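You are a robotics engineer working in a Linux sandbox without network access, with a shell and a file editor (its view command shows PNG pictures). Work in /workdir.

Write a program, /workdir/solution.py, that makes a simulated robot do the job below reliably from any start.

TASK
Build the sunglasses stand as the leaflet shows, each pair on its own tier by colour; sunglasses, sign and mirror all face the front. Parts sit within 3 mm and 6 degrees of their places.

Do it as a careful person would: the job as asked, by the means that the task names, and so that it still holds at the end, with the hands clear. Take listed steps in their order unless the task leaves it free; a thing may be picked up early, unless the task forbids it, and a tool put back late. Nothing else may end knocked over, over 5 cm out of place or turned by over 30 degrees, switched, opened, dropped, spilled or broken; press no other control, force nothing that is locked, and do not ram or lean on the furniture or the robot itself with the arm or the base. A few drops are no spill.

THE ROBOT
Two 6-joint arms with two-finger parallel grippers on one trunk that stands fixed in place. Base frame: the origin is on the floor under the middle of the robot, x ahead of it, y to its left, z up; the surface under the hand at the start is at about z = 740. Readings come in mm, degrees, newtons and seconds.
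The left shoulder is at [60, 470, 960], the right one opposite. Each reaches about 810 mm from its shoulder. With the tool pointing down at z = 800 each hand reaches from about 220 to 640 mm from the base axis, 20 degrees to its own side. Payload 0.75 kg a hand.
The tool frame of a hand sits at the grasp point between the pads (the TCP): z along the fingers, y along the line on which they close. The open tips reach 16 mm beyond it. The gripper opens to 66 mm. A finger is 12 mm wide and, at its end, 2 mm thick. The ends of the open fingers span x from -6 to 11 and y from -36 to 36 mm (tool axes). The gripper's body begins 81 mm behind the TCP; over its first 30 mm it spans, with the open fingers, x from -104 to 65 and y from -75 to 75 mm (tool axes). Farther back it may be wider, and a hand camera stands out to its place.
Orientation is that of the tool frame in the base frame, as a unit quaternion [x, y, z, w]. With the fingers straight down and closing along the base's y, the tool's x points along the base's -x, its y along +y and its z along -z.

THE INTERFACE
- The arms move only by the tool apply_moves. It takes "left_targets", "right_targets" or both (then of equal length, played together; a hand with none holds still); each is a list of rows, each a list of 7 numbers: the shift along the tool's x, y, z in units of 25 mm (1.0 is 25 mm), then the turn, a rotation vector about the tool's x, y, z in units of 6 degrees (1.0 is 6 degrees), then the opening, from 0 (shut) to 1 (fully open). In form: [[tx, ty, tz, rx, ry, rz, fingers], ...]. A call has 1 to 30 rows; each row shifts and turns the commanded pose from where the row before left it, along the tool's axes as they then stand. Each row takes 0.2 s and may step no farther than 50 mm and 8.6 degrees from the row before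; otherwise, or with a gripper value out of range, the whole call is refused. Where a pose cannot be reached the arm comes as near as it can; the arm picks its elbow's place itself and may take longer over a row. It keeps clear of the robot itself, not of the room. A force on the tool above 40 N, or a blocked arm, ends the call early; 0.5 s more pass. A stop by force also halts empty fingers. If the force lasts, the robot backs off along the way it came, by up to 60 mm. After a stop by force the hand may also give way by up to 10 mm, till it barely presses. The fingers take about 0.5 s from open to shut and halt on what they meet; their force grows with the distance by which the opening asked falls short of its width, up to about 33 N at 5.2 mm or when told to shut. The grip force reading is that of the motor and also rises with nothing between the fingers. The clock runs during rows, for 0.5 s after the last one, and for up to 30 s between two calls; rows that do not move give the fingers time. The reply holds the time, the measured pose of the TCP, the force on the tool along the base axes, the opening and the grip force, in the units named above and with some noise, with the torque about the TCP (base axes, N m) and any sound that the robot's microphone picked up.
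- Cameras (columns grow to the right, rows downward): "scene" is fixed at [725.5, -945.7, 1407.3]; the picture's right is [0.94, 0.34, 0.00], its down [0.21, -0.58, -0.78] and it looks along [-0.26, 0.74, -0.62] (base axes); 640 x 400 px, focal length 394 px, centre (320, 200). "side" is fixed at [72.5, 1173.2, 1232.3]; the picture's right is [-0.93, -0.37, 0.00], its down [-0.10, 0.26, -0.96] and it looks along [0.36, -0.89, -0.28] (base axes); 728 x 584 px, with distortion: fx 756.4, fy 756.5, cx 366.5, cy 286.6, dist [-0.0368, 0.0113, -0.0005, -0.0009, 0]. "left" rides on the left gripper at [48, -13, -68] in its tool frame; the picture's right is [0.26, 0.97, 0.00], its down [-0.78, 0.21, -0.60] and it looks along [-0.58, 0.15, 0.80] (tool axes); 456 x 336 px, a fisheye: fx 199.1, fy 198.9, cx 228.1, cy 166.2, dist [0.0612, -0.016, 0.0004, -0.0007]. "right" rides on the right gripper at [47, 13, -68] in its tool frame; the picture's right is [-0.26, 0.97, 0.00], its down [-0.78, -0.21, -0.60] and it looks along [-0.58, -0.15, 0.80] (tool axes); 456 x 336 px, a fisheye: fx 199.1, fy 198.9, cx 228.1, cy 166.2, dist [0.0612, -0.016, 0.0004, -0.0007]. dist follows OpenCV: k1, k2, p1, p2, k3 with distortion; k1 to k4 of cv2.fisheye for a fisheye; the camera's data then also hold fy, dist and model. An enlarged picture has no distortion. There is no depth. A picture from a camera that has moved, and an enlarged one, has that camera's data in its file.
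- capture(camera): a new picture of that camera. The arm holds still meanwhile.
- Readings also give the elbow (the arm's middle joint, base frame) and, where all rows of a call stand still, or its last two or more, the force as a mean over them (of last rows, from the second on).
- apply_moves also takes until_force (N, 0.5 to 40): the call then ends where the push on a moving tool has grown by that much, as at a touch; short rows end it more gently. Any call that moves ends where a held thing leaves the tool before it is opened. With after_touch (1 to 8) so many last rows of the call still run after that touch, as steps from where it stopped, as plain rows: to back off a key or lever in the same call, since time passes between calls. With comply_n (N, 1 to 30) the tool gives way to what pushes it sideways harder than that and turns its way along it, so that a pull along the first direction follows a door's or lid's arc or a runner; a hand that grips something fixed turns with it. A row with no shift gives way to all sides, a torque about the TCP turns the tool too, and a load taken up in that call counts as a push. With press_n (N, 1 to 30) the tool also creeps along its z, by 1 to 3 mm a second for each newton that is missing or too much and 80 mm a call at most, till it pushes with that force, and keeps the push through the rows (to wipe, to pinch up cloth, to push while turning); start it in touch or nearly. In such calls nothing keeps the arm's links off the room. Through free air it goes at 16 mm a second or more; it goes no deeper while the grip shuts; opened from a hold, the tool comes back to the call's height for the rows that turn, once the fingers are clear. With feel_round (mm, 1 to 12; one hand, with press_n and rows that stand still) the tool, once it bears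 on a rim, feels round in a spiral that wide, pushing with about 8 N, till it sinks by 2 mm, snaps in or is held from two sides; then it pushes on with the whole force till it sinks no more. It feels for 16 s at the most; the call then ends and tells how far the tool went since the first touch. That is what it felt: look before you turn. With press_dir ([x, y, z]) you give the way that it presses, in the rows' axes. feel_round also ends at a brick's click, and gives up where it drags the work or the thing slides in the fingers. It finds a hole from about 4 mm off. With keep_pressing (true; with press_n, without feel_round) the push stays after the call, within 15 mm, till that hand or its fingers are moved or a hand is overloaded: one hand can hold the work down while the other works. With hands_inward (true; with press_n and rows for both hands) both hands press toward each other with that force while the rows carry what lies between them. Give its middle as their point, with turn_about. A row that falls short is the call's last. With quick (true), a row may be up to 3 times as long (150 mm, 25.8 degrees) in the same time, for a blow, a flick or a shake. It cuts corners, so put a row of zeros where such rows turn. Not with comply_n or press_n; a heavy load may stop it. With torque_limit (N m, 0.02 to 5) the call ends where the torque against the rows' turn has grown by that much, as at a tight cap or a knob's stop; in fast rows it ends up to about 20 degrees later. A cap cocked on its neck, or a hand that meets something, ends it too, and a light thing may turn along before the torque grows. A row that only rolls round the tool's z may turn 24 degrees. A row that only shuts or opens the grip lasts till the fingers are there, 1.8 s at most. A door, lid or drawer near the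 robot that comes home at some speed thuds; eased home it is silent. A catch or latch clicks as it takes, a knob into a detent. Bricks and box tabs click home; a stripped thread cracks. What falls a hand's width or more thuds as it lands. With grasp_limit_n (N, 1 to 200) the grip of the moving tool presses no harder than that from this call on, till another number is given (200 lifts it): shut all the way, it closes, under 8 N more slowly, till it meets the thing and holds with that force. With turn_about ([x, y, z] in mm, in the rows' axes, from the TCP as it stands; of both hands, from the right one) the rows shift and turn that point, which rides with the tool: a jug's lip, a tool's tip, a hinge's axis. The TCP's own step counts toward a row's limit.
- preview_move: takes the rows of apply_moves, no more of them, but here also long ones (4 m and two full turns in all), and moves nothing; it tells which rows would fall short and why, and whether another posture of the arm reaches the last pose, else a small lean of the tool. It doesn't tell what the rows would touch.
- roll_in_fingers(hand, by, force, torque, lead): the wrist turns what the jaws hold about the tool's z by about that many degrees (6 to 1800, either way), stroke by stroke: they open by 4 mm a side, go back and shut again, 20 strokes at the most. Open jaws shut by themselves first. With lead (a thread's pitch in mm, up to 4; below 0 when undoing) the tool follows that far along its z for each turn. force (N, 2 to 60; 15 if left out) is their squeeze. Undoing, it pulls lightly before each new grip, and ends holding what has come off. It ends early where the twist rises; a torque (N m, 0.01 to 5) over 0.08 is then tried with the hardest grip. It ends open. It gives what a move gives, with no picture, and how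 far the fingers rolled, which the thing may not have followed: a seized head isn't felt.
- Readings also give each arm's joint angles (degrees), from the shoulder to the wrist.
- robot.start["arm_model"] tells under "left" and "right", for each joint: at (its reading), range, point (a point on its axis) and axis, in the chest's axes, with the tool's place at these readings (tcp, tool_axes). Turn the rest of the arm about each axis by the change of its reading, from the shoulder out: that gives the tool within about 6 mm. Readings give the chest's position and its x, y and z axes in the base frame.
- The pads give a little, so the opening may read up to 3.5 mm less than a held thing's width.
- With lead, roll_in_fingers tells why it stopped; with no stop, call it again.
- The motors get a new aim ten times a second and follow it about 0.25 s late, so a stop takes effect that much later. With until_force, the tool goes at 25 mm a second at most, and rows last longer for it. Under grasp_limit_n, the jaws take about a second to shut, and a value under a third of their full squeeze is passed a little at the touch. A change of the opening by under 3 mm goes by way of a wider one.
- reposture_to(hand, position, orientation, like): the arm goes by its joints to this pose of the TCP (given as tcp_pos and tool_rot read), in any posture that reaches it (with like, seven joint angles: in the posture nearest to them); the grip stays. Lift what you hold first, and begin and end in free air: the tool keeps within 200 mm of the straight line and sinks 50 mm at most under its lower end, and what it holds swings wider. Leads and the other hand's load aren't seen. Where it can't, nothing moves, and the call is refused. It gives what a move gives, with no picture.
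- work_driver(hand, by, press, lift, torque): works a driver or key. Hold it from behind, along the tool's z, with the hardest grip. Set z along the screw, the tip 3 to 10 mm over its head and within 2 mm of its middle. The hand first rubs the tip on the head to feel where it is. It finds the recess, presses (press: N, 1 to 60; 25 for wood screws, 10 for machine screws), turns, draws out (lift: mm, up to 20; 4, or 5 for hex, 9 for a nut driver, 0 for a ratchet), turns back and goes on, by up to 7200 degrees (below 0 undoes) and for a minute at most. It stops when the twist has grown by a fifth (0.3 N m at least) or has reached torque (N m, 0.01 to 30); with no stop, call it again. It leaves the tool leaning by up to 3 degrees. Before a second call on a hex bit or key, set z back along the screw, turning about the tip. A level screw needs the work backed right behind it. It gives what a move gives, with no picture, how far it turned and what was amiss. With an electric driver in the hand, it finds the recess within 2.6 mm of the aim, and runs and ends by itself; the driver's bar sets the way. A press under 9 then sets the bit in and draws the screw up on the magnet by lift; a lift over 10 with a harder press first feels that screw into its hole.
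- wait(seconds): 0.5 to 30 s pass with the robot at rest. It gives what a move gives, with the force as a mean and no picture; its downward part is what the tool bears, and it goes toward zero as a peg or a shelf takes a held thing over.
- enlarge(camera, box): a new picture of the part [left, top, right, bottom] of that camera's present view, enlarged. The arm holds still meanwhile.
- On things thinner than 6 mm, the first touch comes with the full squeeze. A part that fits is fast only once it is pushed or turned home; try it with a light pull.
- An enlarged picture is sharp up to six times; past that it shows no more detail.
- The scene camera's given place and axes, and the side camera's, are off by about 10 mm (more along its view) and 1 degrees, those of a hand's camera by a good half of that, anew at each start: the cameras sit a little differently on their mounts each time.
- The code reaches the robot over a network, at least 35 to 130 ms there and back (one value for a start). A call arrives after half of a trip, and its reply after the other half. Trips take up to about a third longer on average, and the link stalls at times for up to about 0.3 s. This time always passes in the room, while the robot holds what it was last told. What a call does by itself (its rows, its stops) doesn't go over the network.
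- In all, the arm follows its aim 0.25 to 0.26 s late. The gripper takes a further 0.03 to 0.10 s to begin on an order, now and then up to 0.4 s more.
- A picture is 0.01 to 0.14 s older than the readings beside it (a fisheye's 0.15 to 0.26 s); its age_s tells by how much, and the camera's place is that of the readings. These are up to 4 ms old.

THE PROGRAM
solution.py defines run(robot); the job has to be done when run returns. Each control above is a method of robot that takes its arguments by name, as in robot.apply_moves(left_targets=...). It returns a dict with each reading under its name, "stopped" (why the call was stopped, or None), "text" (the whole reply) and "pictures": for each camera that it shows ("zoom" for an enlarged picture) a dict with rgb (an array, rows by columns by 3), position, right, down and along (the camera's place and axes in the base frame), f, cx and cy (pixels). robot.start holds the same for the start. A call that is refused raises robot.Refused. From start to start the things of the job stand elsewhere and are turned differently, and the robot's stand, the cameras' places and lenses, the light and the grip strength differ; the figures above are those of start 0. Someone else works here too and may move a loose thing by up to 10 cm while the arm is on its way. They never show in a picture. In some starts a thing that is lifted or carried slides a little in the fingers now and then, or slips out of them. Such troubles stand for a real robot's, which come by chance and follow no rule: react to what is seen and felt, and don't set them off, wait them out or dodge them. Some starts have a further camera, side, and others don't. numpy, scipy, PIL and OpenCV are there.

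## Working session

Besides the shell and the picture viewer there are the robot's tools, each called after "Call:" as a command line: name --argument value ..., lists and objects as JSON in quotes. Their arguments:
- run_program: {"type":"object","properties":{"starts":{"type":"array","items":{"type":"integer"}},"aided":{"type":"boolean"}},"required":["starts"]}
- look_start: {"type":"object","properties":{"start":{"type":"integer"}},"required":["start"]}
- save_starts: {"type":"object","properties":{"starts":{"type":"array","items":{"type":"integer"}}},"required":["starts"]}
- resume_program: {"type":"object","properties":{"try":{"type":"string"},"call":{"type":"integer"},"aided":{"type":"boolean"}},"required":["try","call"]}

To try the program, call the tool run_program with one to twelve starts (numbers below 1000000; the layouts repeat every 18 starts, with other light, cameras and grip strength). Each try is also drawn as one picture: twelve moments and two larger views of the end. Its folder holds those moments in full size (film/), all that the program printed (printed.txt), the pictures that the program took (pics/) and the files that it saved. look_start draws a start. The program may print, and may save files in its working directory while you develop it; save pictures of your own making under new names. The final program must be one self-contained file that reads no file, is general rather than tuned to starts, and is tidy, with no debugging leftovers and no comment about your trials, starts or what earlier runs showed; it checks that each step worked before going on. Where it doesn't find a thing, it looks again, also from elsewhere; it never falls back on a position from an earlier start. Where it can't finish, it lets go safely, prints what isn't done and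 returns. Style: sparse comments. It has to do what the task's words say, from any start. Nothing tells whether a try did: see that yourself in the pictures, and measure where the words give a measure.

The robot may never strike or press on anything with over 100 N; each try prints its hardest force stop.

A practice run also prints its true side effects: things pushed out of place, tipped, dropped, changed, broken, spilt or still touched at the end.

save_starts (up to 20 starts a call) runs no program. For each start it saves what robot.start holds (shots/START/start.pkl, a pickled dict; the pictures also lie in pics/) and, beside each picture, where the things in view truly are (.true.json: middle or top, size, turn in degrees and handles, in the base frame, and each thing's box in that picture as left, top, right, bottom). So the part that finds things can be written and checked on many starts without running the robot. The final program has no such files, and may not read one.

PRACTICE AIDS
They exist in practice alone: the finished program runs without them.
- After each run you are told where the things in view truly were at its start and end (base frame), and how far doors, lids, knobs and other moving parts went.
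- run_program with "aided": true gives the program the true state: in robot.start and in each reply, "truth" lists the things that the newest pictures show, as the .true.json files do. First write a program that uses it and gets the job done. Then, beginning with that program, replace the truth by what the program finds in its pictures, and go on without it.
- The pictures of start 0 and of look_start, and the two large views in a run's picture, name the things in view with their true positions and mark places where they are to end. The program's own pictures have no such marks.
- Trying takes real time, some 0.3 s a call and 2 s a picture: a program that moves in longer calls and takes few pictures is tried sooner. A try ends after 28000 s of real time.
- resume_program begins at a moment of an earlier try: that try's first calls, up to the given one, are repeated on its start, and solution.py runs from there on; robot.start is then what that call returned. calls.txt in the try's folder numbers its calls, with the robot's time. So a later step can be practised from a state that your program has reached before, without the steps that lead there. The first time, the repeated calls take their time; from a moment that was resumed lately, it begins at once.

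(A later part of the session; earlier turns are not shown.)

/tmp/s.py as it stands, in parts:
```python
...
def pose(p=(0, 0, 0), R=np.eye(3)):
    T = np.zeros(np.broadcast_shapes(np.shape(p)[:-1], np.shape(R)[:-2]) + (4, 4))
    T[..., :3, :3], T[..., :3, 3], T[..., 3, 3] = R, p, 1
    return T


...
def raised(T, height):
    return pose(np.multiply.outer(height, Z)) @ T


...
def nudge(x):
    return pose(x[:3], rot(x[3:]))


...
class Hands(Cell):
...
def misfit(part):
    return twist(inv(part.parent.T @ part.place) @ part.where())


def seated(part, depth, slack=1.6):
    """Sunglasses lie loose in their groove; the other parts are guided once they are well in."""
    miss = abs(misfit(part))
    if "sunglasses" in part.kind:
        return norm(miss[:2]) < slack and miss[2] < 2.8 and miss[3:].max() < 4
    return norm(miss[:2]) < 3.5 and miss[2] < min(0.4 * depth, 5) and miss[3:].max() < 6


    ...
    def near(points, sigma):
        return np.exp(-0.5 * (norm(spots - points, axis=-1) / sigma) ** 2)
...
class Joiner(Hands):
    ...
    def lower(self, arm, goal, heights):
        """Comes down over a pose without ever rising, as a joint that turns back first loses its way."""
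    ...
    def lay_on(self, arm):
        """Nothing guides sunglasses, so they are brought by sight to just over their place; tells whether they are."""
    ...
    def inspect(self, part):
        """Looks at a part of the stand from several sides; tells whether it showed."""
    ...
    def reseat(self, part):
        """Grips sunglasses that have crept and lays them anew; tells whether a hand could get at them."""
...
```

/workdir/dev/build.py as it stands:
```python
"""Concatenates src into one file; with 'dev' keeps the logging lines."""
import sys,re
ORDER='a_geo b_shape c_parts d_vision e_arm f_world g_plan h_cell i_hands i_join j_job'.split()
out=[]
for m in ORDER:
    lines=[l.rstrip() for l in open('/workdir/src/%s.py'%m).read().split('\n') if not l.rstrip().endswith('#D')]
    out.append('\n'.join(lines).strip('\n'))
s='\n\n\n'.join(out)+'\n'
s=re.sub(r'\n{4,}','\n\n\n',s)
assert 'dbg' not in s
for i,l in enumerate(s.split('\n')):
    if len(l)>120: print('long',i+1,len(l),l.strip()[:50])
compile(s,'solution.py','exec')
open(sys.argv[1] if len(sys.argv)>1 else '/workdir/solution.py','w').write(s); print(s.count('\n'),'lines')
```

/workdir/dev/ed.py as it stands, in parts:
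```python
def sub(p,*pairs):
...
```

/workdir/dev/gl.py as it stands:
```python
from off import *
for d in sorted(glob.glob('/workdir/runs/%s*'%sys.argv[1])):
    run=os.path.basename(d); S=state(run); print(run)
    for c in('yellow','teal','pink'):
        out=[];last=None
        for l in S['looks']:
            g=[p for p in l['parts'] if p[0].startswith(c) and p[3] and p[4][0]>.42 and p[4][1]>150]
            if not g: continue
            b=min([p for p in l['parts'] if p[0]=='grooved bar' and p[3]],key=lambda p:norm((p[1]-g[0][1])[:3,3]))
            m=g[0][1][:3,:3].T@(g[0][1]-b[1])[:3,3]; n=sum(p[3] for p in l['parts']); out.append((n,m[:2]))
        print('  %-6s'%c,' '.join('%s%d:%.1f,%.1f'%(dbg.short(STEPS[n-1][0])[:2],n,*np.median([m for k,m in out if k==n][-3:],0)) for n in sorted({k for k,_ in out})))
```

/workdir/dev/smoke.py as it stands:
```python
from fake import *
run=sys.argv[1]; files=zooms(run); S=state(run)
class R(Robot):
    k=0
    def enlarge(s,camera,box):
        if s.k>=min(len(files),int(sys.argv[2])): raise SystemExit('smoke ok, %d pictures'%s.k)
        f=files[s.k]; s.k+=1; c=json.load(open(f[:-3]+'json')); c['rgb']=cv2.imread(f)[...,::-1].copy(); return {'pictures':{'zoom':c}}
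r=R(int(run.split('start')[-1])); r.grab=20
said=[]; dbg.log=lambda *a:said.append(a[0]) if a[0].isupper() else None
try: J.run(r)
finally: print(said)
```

```bash
cd /workdir/dev; python gl.py 031_start1 2>&1 | cut -c1-200; grep -a -E "INSPECT|RESEAT" ../runs/03[13]_*/log.txt | sed -E 's/.*runs.//; s/ +/ /g' | cut -c1-140
```

```text
031_start162
  yellow ye6:-0.1,-0.1 po7:-0.5,-0.0 be8:-0.5,0.3 tb9:-0.6,0.4 gb10:-0.7,0.1 te11:-0.7,-0.0 po12:-0.6,0.1 mi19:0.6,0.5
  teal   te11:0.9,-0.4 po12:0.8,-1.1 be13:0.9,-1.0 tb14:1.0,-0.3 gb15:-0.7,-0.6 pi16:-0.9,-1.1 mi19:1.1,-0.3
  pink   pi16:0.4,-0.1 po17:0.0,-0.3 ca18:0.1,-0.6 mi19:0.3,0.1
031_start164
  yellow ye6:-0.5,0.0 po7:-0.8,-0.7 be8:-0.7,-1.2 tb9:-1.0,-0.4 gb10:-0.8,-1.2 te11:-1.9,-1.2 po12:-1.5,-1.6 mi19:-2.7,0.6
  teal   te11:-0.5,0.9 po12:-0.9,0.9 be13:-0.6,0.3 tb14:-0.6,0.5 gb15:-0.5,0.9 pi16:-0.4,0.6 po17:-0.4,0.2 mi19:-0.9,0.4
  pink   pi16:1.0,0.0 po17:0.7,-0.4 ca18:0.5,-0.3 mi19:0.6,0.4
031_start166
  yellow ye6:-0.5,-0.3 po7:-0.3,-0.3 be8:-0.2,-0.7 tb9:-0.3,-0.3 gb10:-0.7,-0.4 te11:-0.5,-1.0 po12:-0.5,-0.9 mi19:-0.1,0.5
  teal   te11:-1.3,-0.7 po12:-1.5,-1.3 be13:-1.3,-0.6 tb14:-1.4,-0.7 gb15:-1.5,-1.1 pi16:-1.4,-1.3 mi19:-1.0,-0.5
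  pink   pi16:0.0,0.1 ca18:-0.5,-0.0 mi19:0.2,0.3
031_start167
  yellow ye6:-1.2,-1.0 po7:-1.4,-0.4 be8:-1.1,-0.9 tb9:-0.8,-0.3 gb10:-1.9,-1.2 te11:-1.6,-1.3 po12:-1.8,-1.0 mi19:-2.6,0.4
  teal   te11:0.4,-1.5 po12:0.2,-0.7 be13:0.1,-1.3 tb14:-0.1,-0.6 gb15:0.7,-0.9 pi16:0.8,-0.9 po17:2.4,-1.1 mi19:0.2,-0.4
  pink   pi16:1.0,0.3 po17:1.0,0.1 ca18:0.9,-0.2 mi19:0.9,0.6
031_start168
  yellow ye6:-0.1,-1.6 po7:-0.1,-0.2 be8:-0.1,-1.0 tb9:-0.2,-0.1 gb10:0.3,-0.6 te11:0.2,-1.2 po12:-0.1,-1.7 mi19:0.1,0.2
  teal   te11:0.7,-1.3 po12:1.2,-0.9 be13:1.6,-0.9 tb14:1.0,-1.0 pi16:1.1,-0.2 po17:1.0,-1.1 mi19:1.4,-0.3
  pink   pi16:0.8,-0.5 po17:0.2,-0.2 ca18:-0.7,-0.5 mi19:-0.1,-0.4
031_start170
  yellow ye6:0.2,-0.5 po7:0.6,-1.4 be8:0.3,-1.0 tb9:0.8,-0.3 gb10:0.6,-0.2 te11:0.8,-0.6 po12:0.7,-0.8 mi19:-0.1,-0.2
  teal   te11:-1.0,-0.4 po12:-1.0,-0.5 be13:-0.7,-0.2 tb14:-0.9,-0.5 gb15:-0.7,-0.2 pi16:-0.8,-0.4 mi19:-1.1,-0.1
  pink   pi16:0.5,0.3 po17:0.8,0.5 ca18:0.7,0.5 mi19:0.3,0.6
031_start172
  yellow ye6:-0.1,-0.2 po7:0.4,-0.8 be8:0.3,-0.8 tb9:0.2,-0.8 gb10:0.4,-0.7 te11:0.3,-1.1 po12:0.2,-1.0 mi19:1.8,0.5
  teal   te11:1.4,0.3 po12:1.1,0.0 be13:1.0,-0.4 tb14:0.9,-0.1 gb15:0.5,0.1 pi16:0.4,-0.5 po17:0.3,-0.3 mi19:1.3,0.2
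  pink   pi16:-0.0,0.5 ca18:0.5,0.0 mi19:0.6,0.1
031_start174
  yellow ye6:-0.9,0.6 po7:-1.0,1.2 be8:-1.0,0.8 tb9:-1.2,1.0 gb10:-0.8,1.1 te11:-0.7,0.4 po12:-0.7,0.6 mi19:-0.1,0.8
  teal   te11:-1.2,-0.0 po12:-1.4,0.4 be13:-1.4,-0.6 tb14:-2.2,0.4 gb15:-3.7,0.4 pi16:-2.8,0.6 po17:-2.7,1.9 mi19:-3.3,2.2
  pink   pi16:1.0,-0.7 po17:0.2,-0.8 ca18:0.4,-0.8 mi19:0.3,-0.5
031_start176
  yellow ye6:-0.4,0.9 po7:-0.1,1.0 be8:-0.1,0.9 tb9:-0.0,1.4 gb10:-0.4,1.3 te11:-0.8,0.4 po12:-1.3,0.7 ca18:-1.4,-0.1 mi19:-0.2,1.4
  teal   te11:-0.5,-1.0 po12:-0.8,-0.6 be13:-0.3,-0.6 tb14:-0.3,-0.1 pi16:-0.1,-0.2 po17:0.2,-0.3 mi19:-0.6,0.2
  pink   pi16:1.0,0.0 po17:1.0,-0.0 ca18:0.9,-0.9 mi19:0.7,-0.3
031_start179
  yellow ye6:-0.7,-0.3 po7:-0.2,-0.2 be8:-0.9,-0.7 tb9:-0.1,0.2 gb10:-1.2,-0.1 te11:-1.3,0.5 po12:-1.3,1.0 mi19:-1.6,1.5
  teal   te11:0.9,-0.2 po12:1.2,0.0 be13:0.6,-1.0 tb14:0.4,-0.8 gb15:2.2,-1.5 pi16:2.1,-1.0 po17:1.9,-1.4 mi19:1.0,-0.1
  pink   pi16:0.5,-0.2 po17:0.8,-0.0 ca18:0.9,-0.6 mi19:0.7,0.2
031_start162/log.txt: 775 INSPECT pink sunglasses 2 [ 0.3 0.2 0.3 -0.2 -0. 0.2]
031_start162/log.txt: 787 INSPECT teal sunglasses 2 [ 1.1 -0.2 0.7 -0.5 -0.1 0.7]
031_start162/log.txt: 799 INSPECT yellow sunglasses 2 [-0. 0.4 0.6 -0.2 -0.2 0.3]
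031_start164/log.txt: 799 INSPECT pink sunglasses 2 [ 0.9 0.5 0.3 -0.3 0.2 0.1]
031_start164/log.txt: 809 INSPECT teal sunglasses 2 [-0.8 0.5 0.9 -0.9 0.2 0.4]
031_start164/log.txt: 823 INSPECT yellow sunglasses 2 [-1.3 0.4 0.4 -0.4 0.1 0.4]
031_start166/log.txt: 758 INSPECT pink sunglasses 2 [ 0.2 0.4 0.3 -0.4 0.1 0.4]
031_start166/log.txt: 768 INSPECT teal sunglasses 2 [-1. -0.3 0.5 -0.7 0.2 -0.6]
031_start166/log.txt: 775 INSPECT yellow sunglasses 2 [-0.3 0.5 0.5 -0.6 0.2 -0.1]
031_start167/log.txt: 782 INSPECT pink sunglasses 2 [ 1. 0.6 0.6 -0.5 -0.1 0.1]
031_start167/log.txt: 793 INSPECT teal sunglasses 2 [ 0.2 -0.3 0.7 -0.9 -0.1 0.2]
031_start167/log.txt: 806 INSPECT yellow sunglasses 2 [-1.6 0.1 0.7 -0.7 0.1 -0. ]
031_start168/log.txt: 828 INSPECT pink sunglasses 2 [-0.1 -0.3 0.5 -0.7 -0. -0.2]
031_start168/log.txt: 839 INSPECT teal sunglasses 2 [ 1.5 -0.1 0.6 -0.9 0.2 0.1]
031_start168/log.txt: 847 INSPECT yellow sunglasses 2 [-0.2 -0. 0.7 -0.8 0.1 0.3]
031_start170/log.txt: 792 INSPECT pink sunglasses 2 [ 0.2 0.9 0.5 -0.5 -0.1 -0.1]
031_start170/log.txt: 801 INSPECT teal sunglasses 2 [-1.1 0.1 0.8 -0.7 0. -0.5]
031_start170/log.txt: 806 INSPECT yellow sunglasses 2 [ 0. -0.2 0.7 -0.7 -0.1 0.2]
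031_start172/log.txt: 912 INSPECT pink sunglasses 2 [ 0.5 0.4 0.5 -0.1 0. -0.1]
031_start172/log.txt: 922 INSPECT teal sunglasses 2 [ 1.3 0.3 0.9 -0.4 -0.1 1. ]
031_start172/log.txt: 932 INSPECT yellow sunglasses 2 [ 0.9 0. 1. -0.3 -0.3 -0. ]
031_start174/log.txt: 783 INSPECT pink sunglasses 2 [ 0.2 -0.4 0.3 -0.2 -0. -0.5]
031_start174/log.txt: 795 INSPECT teal sunglasses 2 [-4.2 2.1 0.7 -0.3 -0.1 -0.1]
031_start174/log.txt: 810 INSPECT yellow sunglasses 2 [-1. 1. 0.7 -0.4 -0. -0. ]
031_start176/log.txt: 756 INSPECT pink sunglasses 2 [ 0.9 -0.3 0.6 -0.6 -0. -0. ]
031_start176/log.txt: 766 INSPECT teal sunglasses 2 [-0.6 -0.3 1. -0.9 -0.1 -0.4]
031_start176/log.txt: 776 INSPECT yellow sunglasses 2 [ 0.1 1.3 0.8 -0.6 0.1 -0.2]
031_start179/log.txt: 804 INSPECT pink sunglasses 2 [ 0.8 0.3 0.6 -0.5 0. 0.3]
031_start179/log.txt: 815 INSPECT teal sunglasses 2 [ 1. 0.1 0.6 -0.8 0.3 0.7]
031_start179/log.txt: 829 INSPECT yellow sunglasses 2 [-0.9 1.4 0.9 -0.8 0. -0.5]
033_start181/log.txt: 820 INSPECT pink sunglasses 2 [-1. 0.1 0.4 -0.5 -0.1 -0.2]
033_start181/log.txt: 829 INSPECT teal sunglasses 2 [ 0.4 -0.7 0.8 -0.9 -0. -0. ]
033_start181/log.txt: 841 INSPECT yellow sunglasses 2 [ 0.4 -0.4 0.8 -0.5 0.3 -0. ]
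033_start187/log.txt:1060 INSPECT pink sunglasses 2 [-1.2 -0. 0.1 -0.3 0. 0.3]
033_start187/log.txt:1070 INSPECT teal sunglasses 2 [ 1.1 -1. 0.5 -0.5 -0. -0.5]
033_start187/log.txt:1078 INSPECT yellow sunglasses 2 [-1.2 -0.5 0.6 -0.7 -0.2 0.5]
033_start189/log.txt: 922 INSPECT pink sunglasses 2 [ 0.9 -0. 0.5 -0.6 -0. -0. ]
033_start189/log.txt: 932 INSPECT teal sunglasses 2 [ 0.4 0.2 0.5 -0.6 -0. -0.2]
033_start189/log.txt: 942 INSPECT yellow sunglasses 2 [ 0.7 0.1 0.3 -0.7 0.3 -0.3]
033_start190/log.txt: 959 INSPECT pink sunglasses 2 [-0.6 -0.4 0.2 -0.1 -0. -0.5]
033_start190/log.txt: 970 INSPECT teal sunglasses 2 [-0.4 -0.9 0.7 -0.4 -0. -0.4]
033_start190/log.txt: 984 INSPECT yellow sunglasses 2 [-0.4 0.6 0.9 -0.5 0.1 -0.8]
033_start191/log.txt:1007 INSPECT pink sunglasses 2 [ 0.4 -0.3 0.3 -0.6 0.1 -0.2]
033_start191/log.txt:1018 INSPECT teal sunglasses 2 [ 2.1 0.2 0.5 -1. -0.1 -0.1]
033_start191/log.txt:1026 INSPECT yellow sunglasses 2 [ 0.7 -0. 0.7 -0.5 -0.1 0.1]
033_start192/log.txt: 976 INSPECT pink sunglasses 2 [-1.5 -0.2 0.5 -0.2 0.1 -0.3]
033_start192/log.txt: 987 INSPECT teal sunglasses 2 [-1.5 0.5 0.8 -0.3 0. 1.5]
033_start192/log.txt:1000 INSPECT yellow sunglasses 2 [ 2. -0.1 0.5 -0.1 -0.2 0.6]
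033_start193/log.txt: 834 INSPECT pink sunglasses 2 [ 0.4 0.7 0.4 -0.5 -0. 0.4]
033_start193/log.txt: 844 INSPECT teal sunglasses 2 [ 0.8 0.2 0.5 -0.8 0.1 0.1]
033_start193/log.txt: 851 INSPECT yellow sunglasses 2 [ 0.2 0.9 0.7 -0.7 0.1 -0.7]
```

```bash
cd /workdir; sed -n 1,135p src/g_plan.py; sed -n 186,202p src/g_plan.py
```

```text
from f_world import *  #D

# ---------------------------------------------------------------- room to move

FINGER = np.array([[x, y, z, r] for z, y, r, xs in (
    (14.5, 1.2, 1.5, (0, 3.3, 6.7)), (9, 2.9, 2.8, (-1.5, 3, 7.5)), (1, 4.9, 4, (-3, 2.5, 7.5)),
    (-10, 7.8, 6, (-5.5, 1.5, 8)), (-24, 11, 9.5, (-8, 8)), (-42, 13, 13, (-11, 10)), (-62, 13, 15, (-13, 12)))
    for x in xs])
BODY = np.array([[x, y, -98, 18] for x in (-14, 14) for y in (-60, -30, 0, 30, 60)] + [
    [-80, -16, -130, 30], [-80, 16, -130, 30], [-48, 0, -135, 22], [38, 0, -100, 12], [0, 0, -140, 35],
    [0, 0, -190, 40]])
ROOM = np.array([[0, 0, 500, 120, 600, 500], [0, 0, 455, 165, 520, 455], [0, 0, TABLE - 500, 2000, 2000, 500]])


def spheres(opening, arm=None, load=None):
    """The hand, and the corners and edges of what it carries, as spheres in the tool's frame."""
    finger = FINGER + [0, opening / 2, 0, 0]
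    balls = [finger, finger * [1, -1, 1, 1], BODY, [[*app(arm.mount, [0, 0, -9]), 17] if arm else [53, 0, -75, 22]]]
    if load:
        shape, T = load
        points = np.r_[shape.corners[:24], shape.edges[::max(1, len(shape.edges) // 70), :3]]
        balls.append(np.c_[app(T, points), np.zeros(len(points))])
    return np.vstack(balls)


def limb(arm, q, balls):
    """The hand's spheres and the forearm's in the base frame, for each posture: middles and radii."""
    _, places, _ = arm.chain(q + arm.error(q))
    forearm = np.linspace(places[..., 3, :], places[..., 2, :], 5, axis=-2)
    return np.concatenate([app(arm.tool(q), balls[:, :3]), forearm], -2), np.r_[balls[:, 3], [38] * 5]


class Obstacles:
    def __init__(self, things, balls=(np.zeros((0, 3)), []), room=ROOM):
        """From (shape, pose) pairs and spheres."""
        frames = [T @ shape.frames for shape, T in things]
        self.frames = inv(np.concatenate([pose(balls[0]), *frames, pose(room[:, :3])]))
        self.halves = np.concatenate([0 * balls[0], *(shape.halves for shape, T in things), room[:, 3:]])
        self.radii = np.pad(balls[1], (0, len(self.halves) - len(balls[1])))

    def distance(self, points, radii=0.0, table=True):
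        """The least gap to any box, for each row of points."""
        middle = points.reshape(-1, 3).mean(0)
        reach = norm(points - middle, axis=-1).max() + np.max(radii) + 50 + self.radii
        near = norm(np.maximum(abs(app(self.frames, middle[None])[:, 0]) - self.halves, 0), axis=1) < reach
        near[-1] &= table
        gap, flat_points = np.full(points.size // 3, 100.0), points.reshape(-1, 3).T.astype(np.float32)
        for rows in np.array_split(np.flatnonzero(near), 1 + near.sum() * len(gap) // 300000):
            frames, halves = self.frames[rows].astype(np.float32), self.halves[rows, :, None].astype(np.float32)
            out = abs(frames[:, :3, :3] @ flat_points + frames[:, :3, 3:]) - halves
            gaps = np.sqrt((np.maximum(out, 0) ** 2).sum(1)) + np.minimum(out.max(1), 0) - self.radii[rows, None]
            gap = np.minimum(gap, gaps.min(0, initial=100))
        return np.minimum((gap.reshape(points.shape[:-1]) - radii).min(-1), 50.0)

    def clearance(self, arm, q, balls, table=True):
        """The gap between the obstacles and the hand or forearm, for each posture."""
        return self.distance(*limb(arm, q, balls), table)


def reachable(arm, T):
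    """The postures for these tool poses, and how much ease each has left (below 0: out of reach)."""
    q = arm.joints(T)
    apart = norm(T[..., :2, 3] - arm.shoulder[:2], axis=-1)
    return q, np.minimum(arm.ease(q), (apart - 190) / 3)


def route(arm, goal, obstacles, balls):
    """Joint waypoints to the goal that keep well clear of things, lifting or drawing back the hand as needed."""
    nodes = [arm.q, goal]
    for T in arm.tool(np.array(nodes)):
        inward = unit((arm.shoulder - T[:3, 3]) * [1, 1, 0])
        shifts = [up * Z + back * inward for up, back in ((45, 0), (110, 0), (100, 60), (190, 110), (20, 130))]
        q, ease = reachable(arm, pose(shifts) @ T)
        nodes += list(q[ease > -4])
    nodes += [arm.home, np.r_[goal[0], arm.home[1:]], np.r_[arm.q[0], arm.home[1:]]]
    known = {}

    def length(i, j):
        return norm((nodes[i] - nodes[j]) * [1, 1, 1, 0.5, 0.5, 0.25]) + 6

    def risk(i, j):
        if (i, j) not in known:
            q = np.linspace(nodes[i], nodes[j], 3 + int(length(i, j) / 2.2))
            gap, tips = obstacles.clearance(arm, q, balls), arm.fk(q)[:, :3, 3]
            needed = np.minimum(22, np.min([g - 1 + 0.2 * norm(tips - p, axis=1) for g, p in ends], axis=0))
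            known[i, j] = 12 * np.maximum(needed - gap, 0).max() + 1000 * (gap < np.minimum(needed - 2, 3)).any()
        return known[i, j]

    ends = list(zip(obstacles.clearance(arm, np.array(nodes[:2]), balls), arm.fk(np.array(nodes[:2]))[:, :3, 3]))
    paths = [(0, *via, 1) for n in range(3) for via in itertools.permutations(range(2, len(nodes)), n)]
    best, chosen = 1000, None
    for cost, path in sorted((sum(length(*leg) for leg in itertools.pairwise(path)), path) for path in paths):
        for leg in itertools.pairwise(path):
            cost += risk(*leg) if cost < best else 0
        if cost < best:
            best, chosen = cost, path
    return chosen and [nodes[i] for i in chosen[1:]]


def pointing(yaw, tilt):
    """The tool's axes when it points down, leaning by tilt towards the heading yaw, with the camera trailing."""
    return spin(2, yaw) @ spin(1, -tilt) @ np.diag([-1.0, 1, -1])


def viewpoints(arm, target, distance, obstacles, balls, slope=0):
    """Postures from which the camera sees the target past the fingers, the steepest and easiest first."""
    turn, tilt, scale = lattice((0, -25, 25, -50, 50), (-10, 5, 20, 35, 50, 65), (1, 0.85, 1.2)).T
    R = pointing(heading(target - arm.shoulder) + turn, tilt)
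    sight = unit([-0.24, 0.1 * arm.side, 1])
    T = pose(target - (R @ (arm.mount[:3, 3] + np.outer(distance * scale, sight))[..., None])[..., 0], R)
    q, ease = reachable(arm, T)
    cost = abs(tilt + 14 - slope) + 0.3 * abs(turn) + 100 * abs(scale - 1) + 3 * np.maximum(8 - ease, 0)
    for i in np.argsort(cost):
        if ease[i] > 0 and obstacles.clearance(arm, q[i:i + 1], balls)[0] > 25:
            yield cost[i], q[i]


# ---------------------------------------------------------------- grips

ROUGH = 30


def pair(x, y, z, axis, width, cost=ROUGH):
    return [((x, y, z), axis, width, cost), ((-x, -y, z), axis, width, cost)]


def bar_pinches(high, end):
    return [((0, 0, high), Y, 24, 0), *pair(30, 0, high, Y, 24), *pair(end, 0, high, Y, 24, ROUGH + 10)]


def glasses_pinches(half):
    return [((0, 0, half + 8), Y, 6, 0), *pair(64, 0, half + 4, Y, 6),
            *(((x, y, half + 11), X, 3.2, ROUGH) for x in (-69.5, 69.5) for y in (30, 70))]




def access(arm, T, openings, obstacles, rise, margin=0, away=raised):
    """What it costs the open hand to go to each of these poses, as a rule from above (infinite where it cannot)."""
    cost, rows = np.full(len(T), np.inf), np.flatnonzero((T[:, 2, 2] < 0.2) & (abs(T[:, 2, 1]) < 0.5))
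    q, ease = reachable(arm, away(T[rows], np.array([0, 0.25, 0.6, 1])[:, None] * rise))
    ease, tilt = ease.min(0), np.degrees(np.arctan2(T[rows, 2, 0], -T[rows, 2, 2]))
    usable = (ease > margin) & (abs(q[0] - q[-1]).max(1) < 50)
    for opening in set(openings[rows[usable]]):
        some, balls = usable & (openings[rows] == opening), spheres(opening, arm)
        height = (app(T[rows[some]], balls[:, :3])[..., 2] - balls[:, 3] * np.where(balls[:, 3] > 5, 1.25, 1)).min(1)
        some[some] = height > TABLE + 0.5 + margin / 2
        if some.any():
            gap = obstacles.clearance(arm, q[:, some], balls, False).min(0)
            cost[rows[some]] = np.where(gap > 2 + margin / 2, 2.5 * np.maximum(12 - gap, 0), np.inf)
    cost[rows] += 1.5 * np.maximum(12 - ease, 0) + 8 * np.clip(4 - ease, 0, 4) + 0.12 * abs(tilt) + 0.1 * abs(tilt - 20)
    return cost
```

```bash
cd /workdir/dev; cat ed.py; cat > /tmp/e1.py <<'EOF'
from ed import sub
sub('i_join',
('''def next_aim(taps):
    """Where to aim after these failed taps, each given by its aim and by where the part came down."""
    spots''','''def drift(taps):
    """How far the part tends to land off its aim, from taps given by their aim and by where it came down."""
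    return sum((down - aim for aim, down in taps), np.zeros(2)) / (len(taps) + 0.7)


def next_aim(taps):
    """Where the hole most likely is after these failed taps."""
    spots'''),
('''    best = spots[(near(spots[:, None], 1.1) @ chance).argmax()]
    return best - sum(down - aim for aim, down in taps) / (len(taps) + 0.7)
''','''    return spots[(near(spots[:, None], 1.1) @ chance).argmax()] - drift(taps)
'''),
('''    def lay_on(self, arm):
        """Nothing guides sunglasses, so they are brought by sight to just over their place; tells whether they are."""
        part = arm.held
''','''    def lay_on(self, arm, aim):
        """Nothing guides sunglasses, so they are brought by sight to just over their place; tells whether they are."""
        part, aim = arm.held, np.r_[aim, 0, 0, 0, 0]
'''),
('''raised(part.parent.T @ part.place, 1.6))
''','''raised(part.parent.T @ part.place @ nudge(aim), 1.4))
'''),
('''            miss = misfit(part)
            dbg.log("  lay", miss)  #D''','''            miss = misfit(part) - aim
            dbg.log("  lay", miss, aim[:2])  #D'''),
('''            self.lower(arm, goal, (10, 6.5))
            return self.lay_on(arm), aim''','''            self.lower(arm, goal @ pose((*aim, 0)), (10, 6.5))
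            return self.lay_on(arm, aim), aim'''),
('''        part, taps = arm.held, []
''','''        part, taps, loose = arm.held, [], "sunglasses" in arm.held.kind
'''),
('''            aim = next_aim(taps)
''','''            aim = np.clip(-drift(taps), -1.5, 1.5) if loose else next_aim(taps)
'''),
('''            taps.append((aim, down))
''','''            taps.append((aim, misfit(part)[:2] if loose and home else down))
'''),
('''    def reseat(self, part):''','''    def reseat(self, part, aim):'''),
('''            self.lay_on(arm)
''','''            self.lay_on(arm, aim)
'''))
sub('j_job',
(('            for attempt in range(4):\n                seen = self.inspect','            if not (seen and seated'),
'''            taps, aim = [], None
            for attempt in range(5):
                seen = self.inspect(part)
                taps += [(aim, misfit(part)[:2])] * (attempt > 0)
                aim = np.clip(-drift(taps), -1.5, 1.5)
                if not seen or seated(part, 5, 2.1) or attempt == 4 or not self.reseat(part, aim):
                    break
'''))
EOF
python /tmp/e1.py 2>&1 || PYTHONPATH=. python /tmp/e1.py; grep -n "def review" -A16 ../src/j_job.py
```

```text
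def sub(p,*pairs):
    p='/workdir/src/'+p+'.py'; s=open(p).read()
    for a,b in pairs:
        if isinstance(a,tuple):
            i=s.index(a[0]); j=s.index(a[1],i+1) if a[1] else len(s); s=s[:i]+b+s[j:]; continue
        assert s.count(a)==1,(p,a,s.count(a))
        s=s.replace(a,b)
    open(p,'w').write(s)
Traceback (most recent call last):
  File "/tmp/e1.py", line 1, in <module>
    from ed import sub
ModuleNotFoundError: No module named 'ed'
284:    def review(self):
285-        """Sunglasses may creep while the stand grows, so each pair is looked at once more; tells what is amiss."""
286-        faults = []
287-        for part in [part for part in self.stand[::-1] if "sunglasses" in part.kind]:
288-            taps, aim = [], None
289-            for attempt in range(5):
290-                seen = self.inspect(part)
291-                taps += [(aim, misfit(part)[:2])] * (attempt > 0)
292-                aim = np.clip(-drift(taps), -1.5, 1.5)
293-                if not seen or seated(part, 5, 2.1) or attempt == 4 or not self.reseat(part, aim):
294-                    break
295-            if not (seen and seated(part, 5, 3)):
296-                faults.append("the %s do not lie right" % part.kind)
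297-        return ", ".join(faults)
298-
299-    def put_away(self, arm):
300-        """Lets go of the held part just over a free spot, however it is held."""
```

```bash
cd /workdir/dev; PYTHONPATH=. python - <<'EOF'
from ed import sub
sub('j_job',
(('            taps, aim = [], None\n','            if not (seen and seated'),
'''            taps, seen = [], self.inspect(part)
            while seen and not seated(part, 5, 2.1) and len(taps) < 4 and self.reseat(part, aim := lead(taps)):
                seen = self.inspect(part)
                taps.append((aim, misfit(part)[:2]))
'''))
sub('i_join',
('''def drift(taps):
    """How far the part tends to land off its aim, from taps given by their aim and by where it came down."""
    return sum((down - aim for aim, down in taps), np.zeros(2)) / (len(taps) + 0.7)
''','''def lead(taps):
    """The aim that offsets the part's drift in earlier taps, each given by its aim and by where the part came down."""
    return np.clip(sum((aim - down for aim, down in taps), np.zeros(2)) / (len(taps) + 0.7), -2, 2)
'''),
('.argmax()] - drift(taps)','.argmax()] + lead(taps)'),
('np.clip(-drift(taps), -1.5, 1.5) if loose','lead(taps) if loose'))
sub('i_hands',
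('''        lead = np.zeros(3)
''','''        ahead = np.zeros(3)
'''),
('pose(lead) @ goal','pose(ahead) @ goal'),('lead += 0.8','ahead += 0.8'),('norm(lead) > 40','norm(ahead) > 40'))
EOF
grep -n "\blead\b" ../src/*.py; python build.py /tmp/s.py; (OMP_NUM_THREADS=1 timeout 400 python smoke.py 030_start160 25 2>&1 | tail -2) & (OMP_NUM_THREADS=1 timeout 500 python fake.py "[3]" 2>&1 | tail -5); wait; cat use.sh; cat ../solution.py; df -h /workdir | tail -1; du -sh /workdir/runs
```

```text
../src/i_join.py:27:def lead(taps):
../src/i_join.py:39:    return spots[(near(spots[:, None], 1.1) @ chance).argmax()] + lead(taps)
../src/i_join.py:206:            aim = lead(taps) if loose else next_aim(taps)
../src/j_job.py:289:            while seen and not seated(part, 5, 2.1) and len(taps) < 4 and self.reseat(part, aim := lead(taps)):
2376 lines
['MOUNT', 'MOUNT']
smoke ok, 25 pictures
3 cpu 37 robot 1034 picks 24 [330.  28.]  (poR0) (poR0) (poR0) plR9 siL0 beR0 tbR0 gbR-18 yeL0 poR0 beR0 tbR0 gbR-27 teL0 poR0 beR9 (tbR45s) tbR0 (gbR45s) gbR45 piL0 poR18 caR45 miL45
#!/bin/bash
# use.sh module [run call]
sed -i "s/^from .* import run/from $1 import run/" /workdir/solution.py; [ -n "$2" ] && echo "$2 $3" > /workdir/dev/res.txt; true
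import os, sys
os.environ['OMP_NUM_THREADS']=os.environ['OPENBLAS_NUM_THREADS']='1'
sys.path[:0]=['/workdir/src','/workdir/dev']
from j_job import run
/dev/vda        252G  8.8G   73G  11% /
7.3G	/workdir/runs
```

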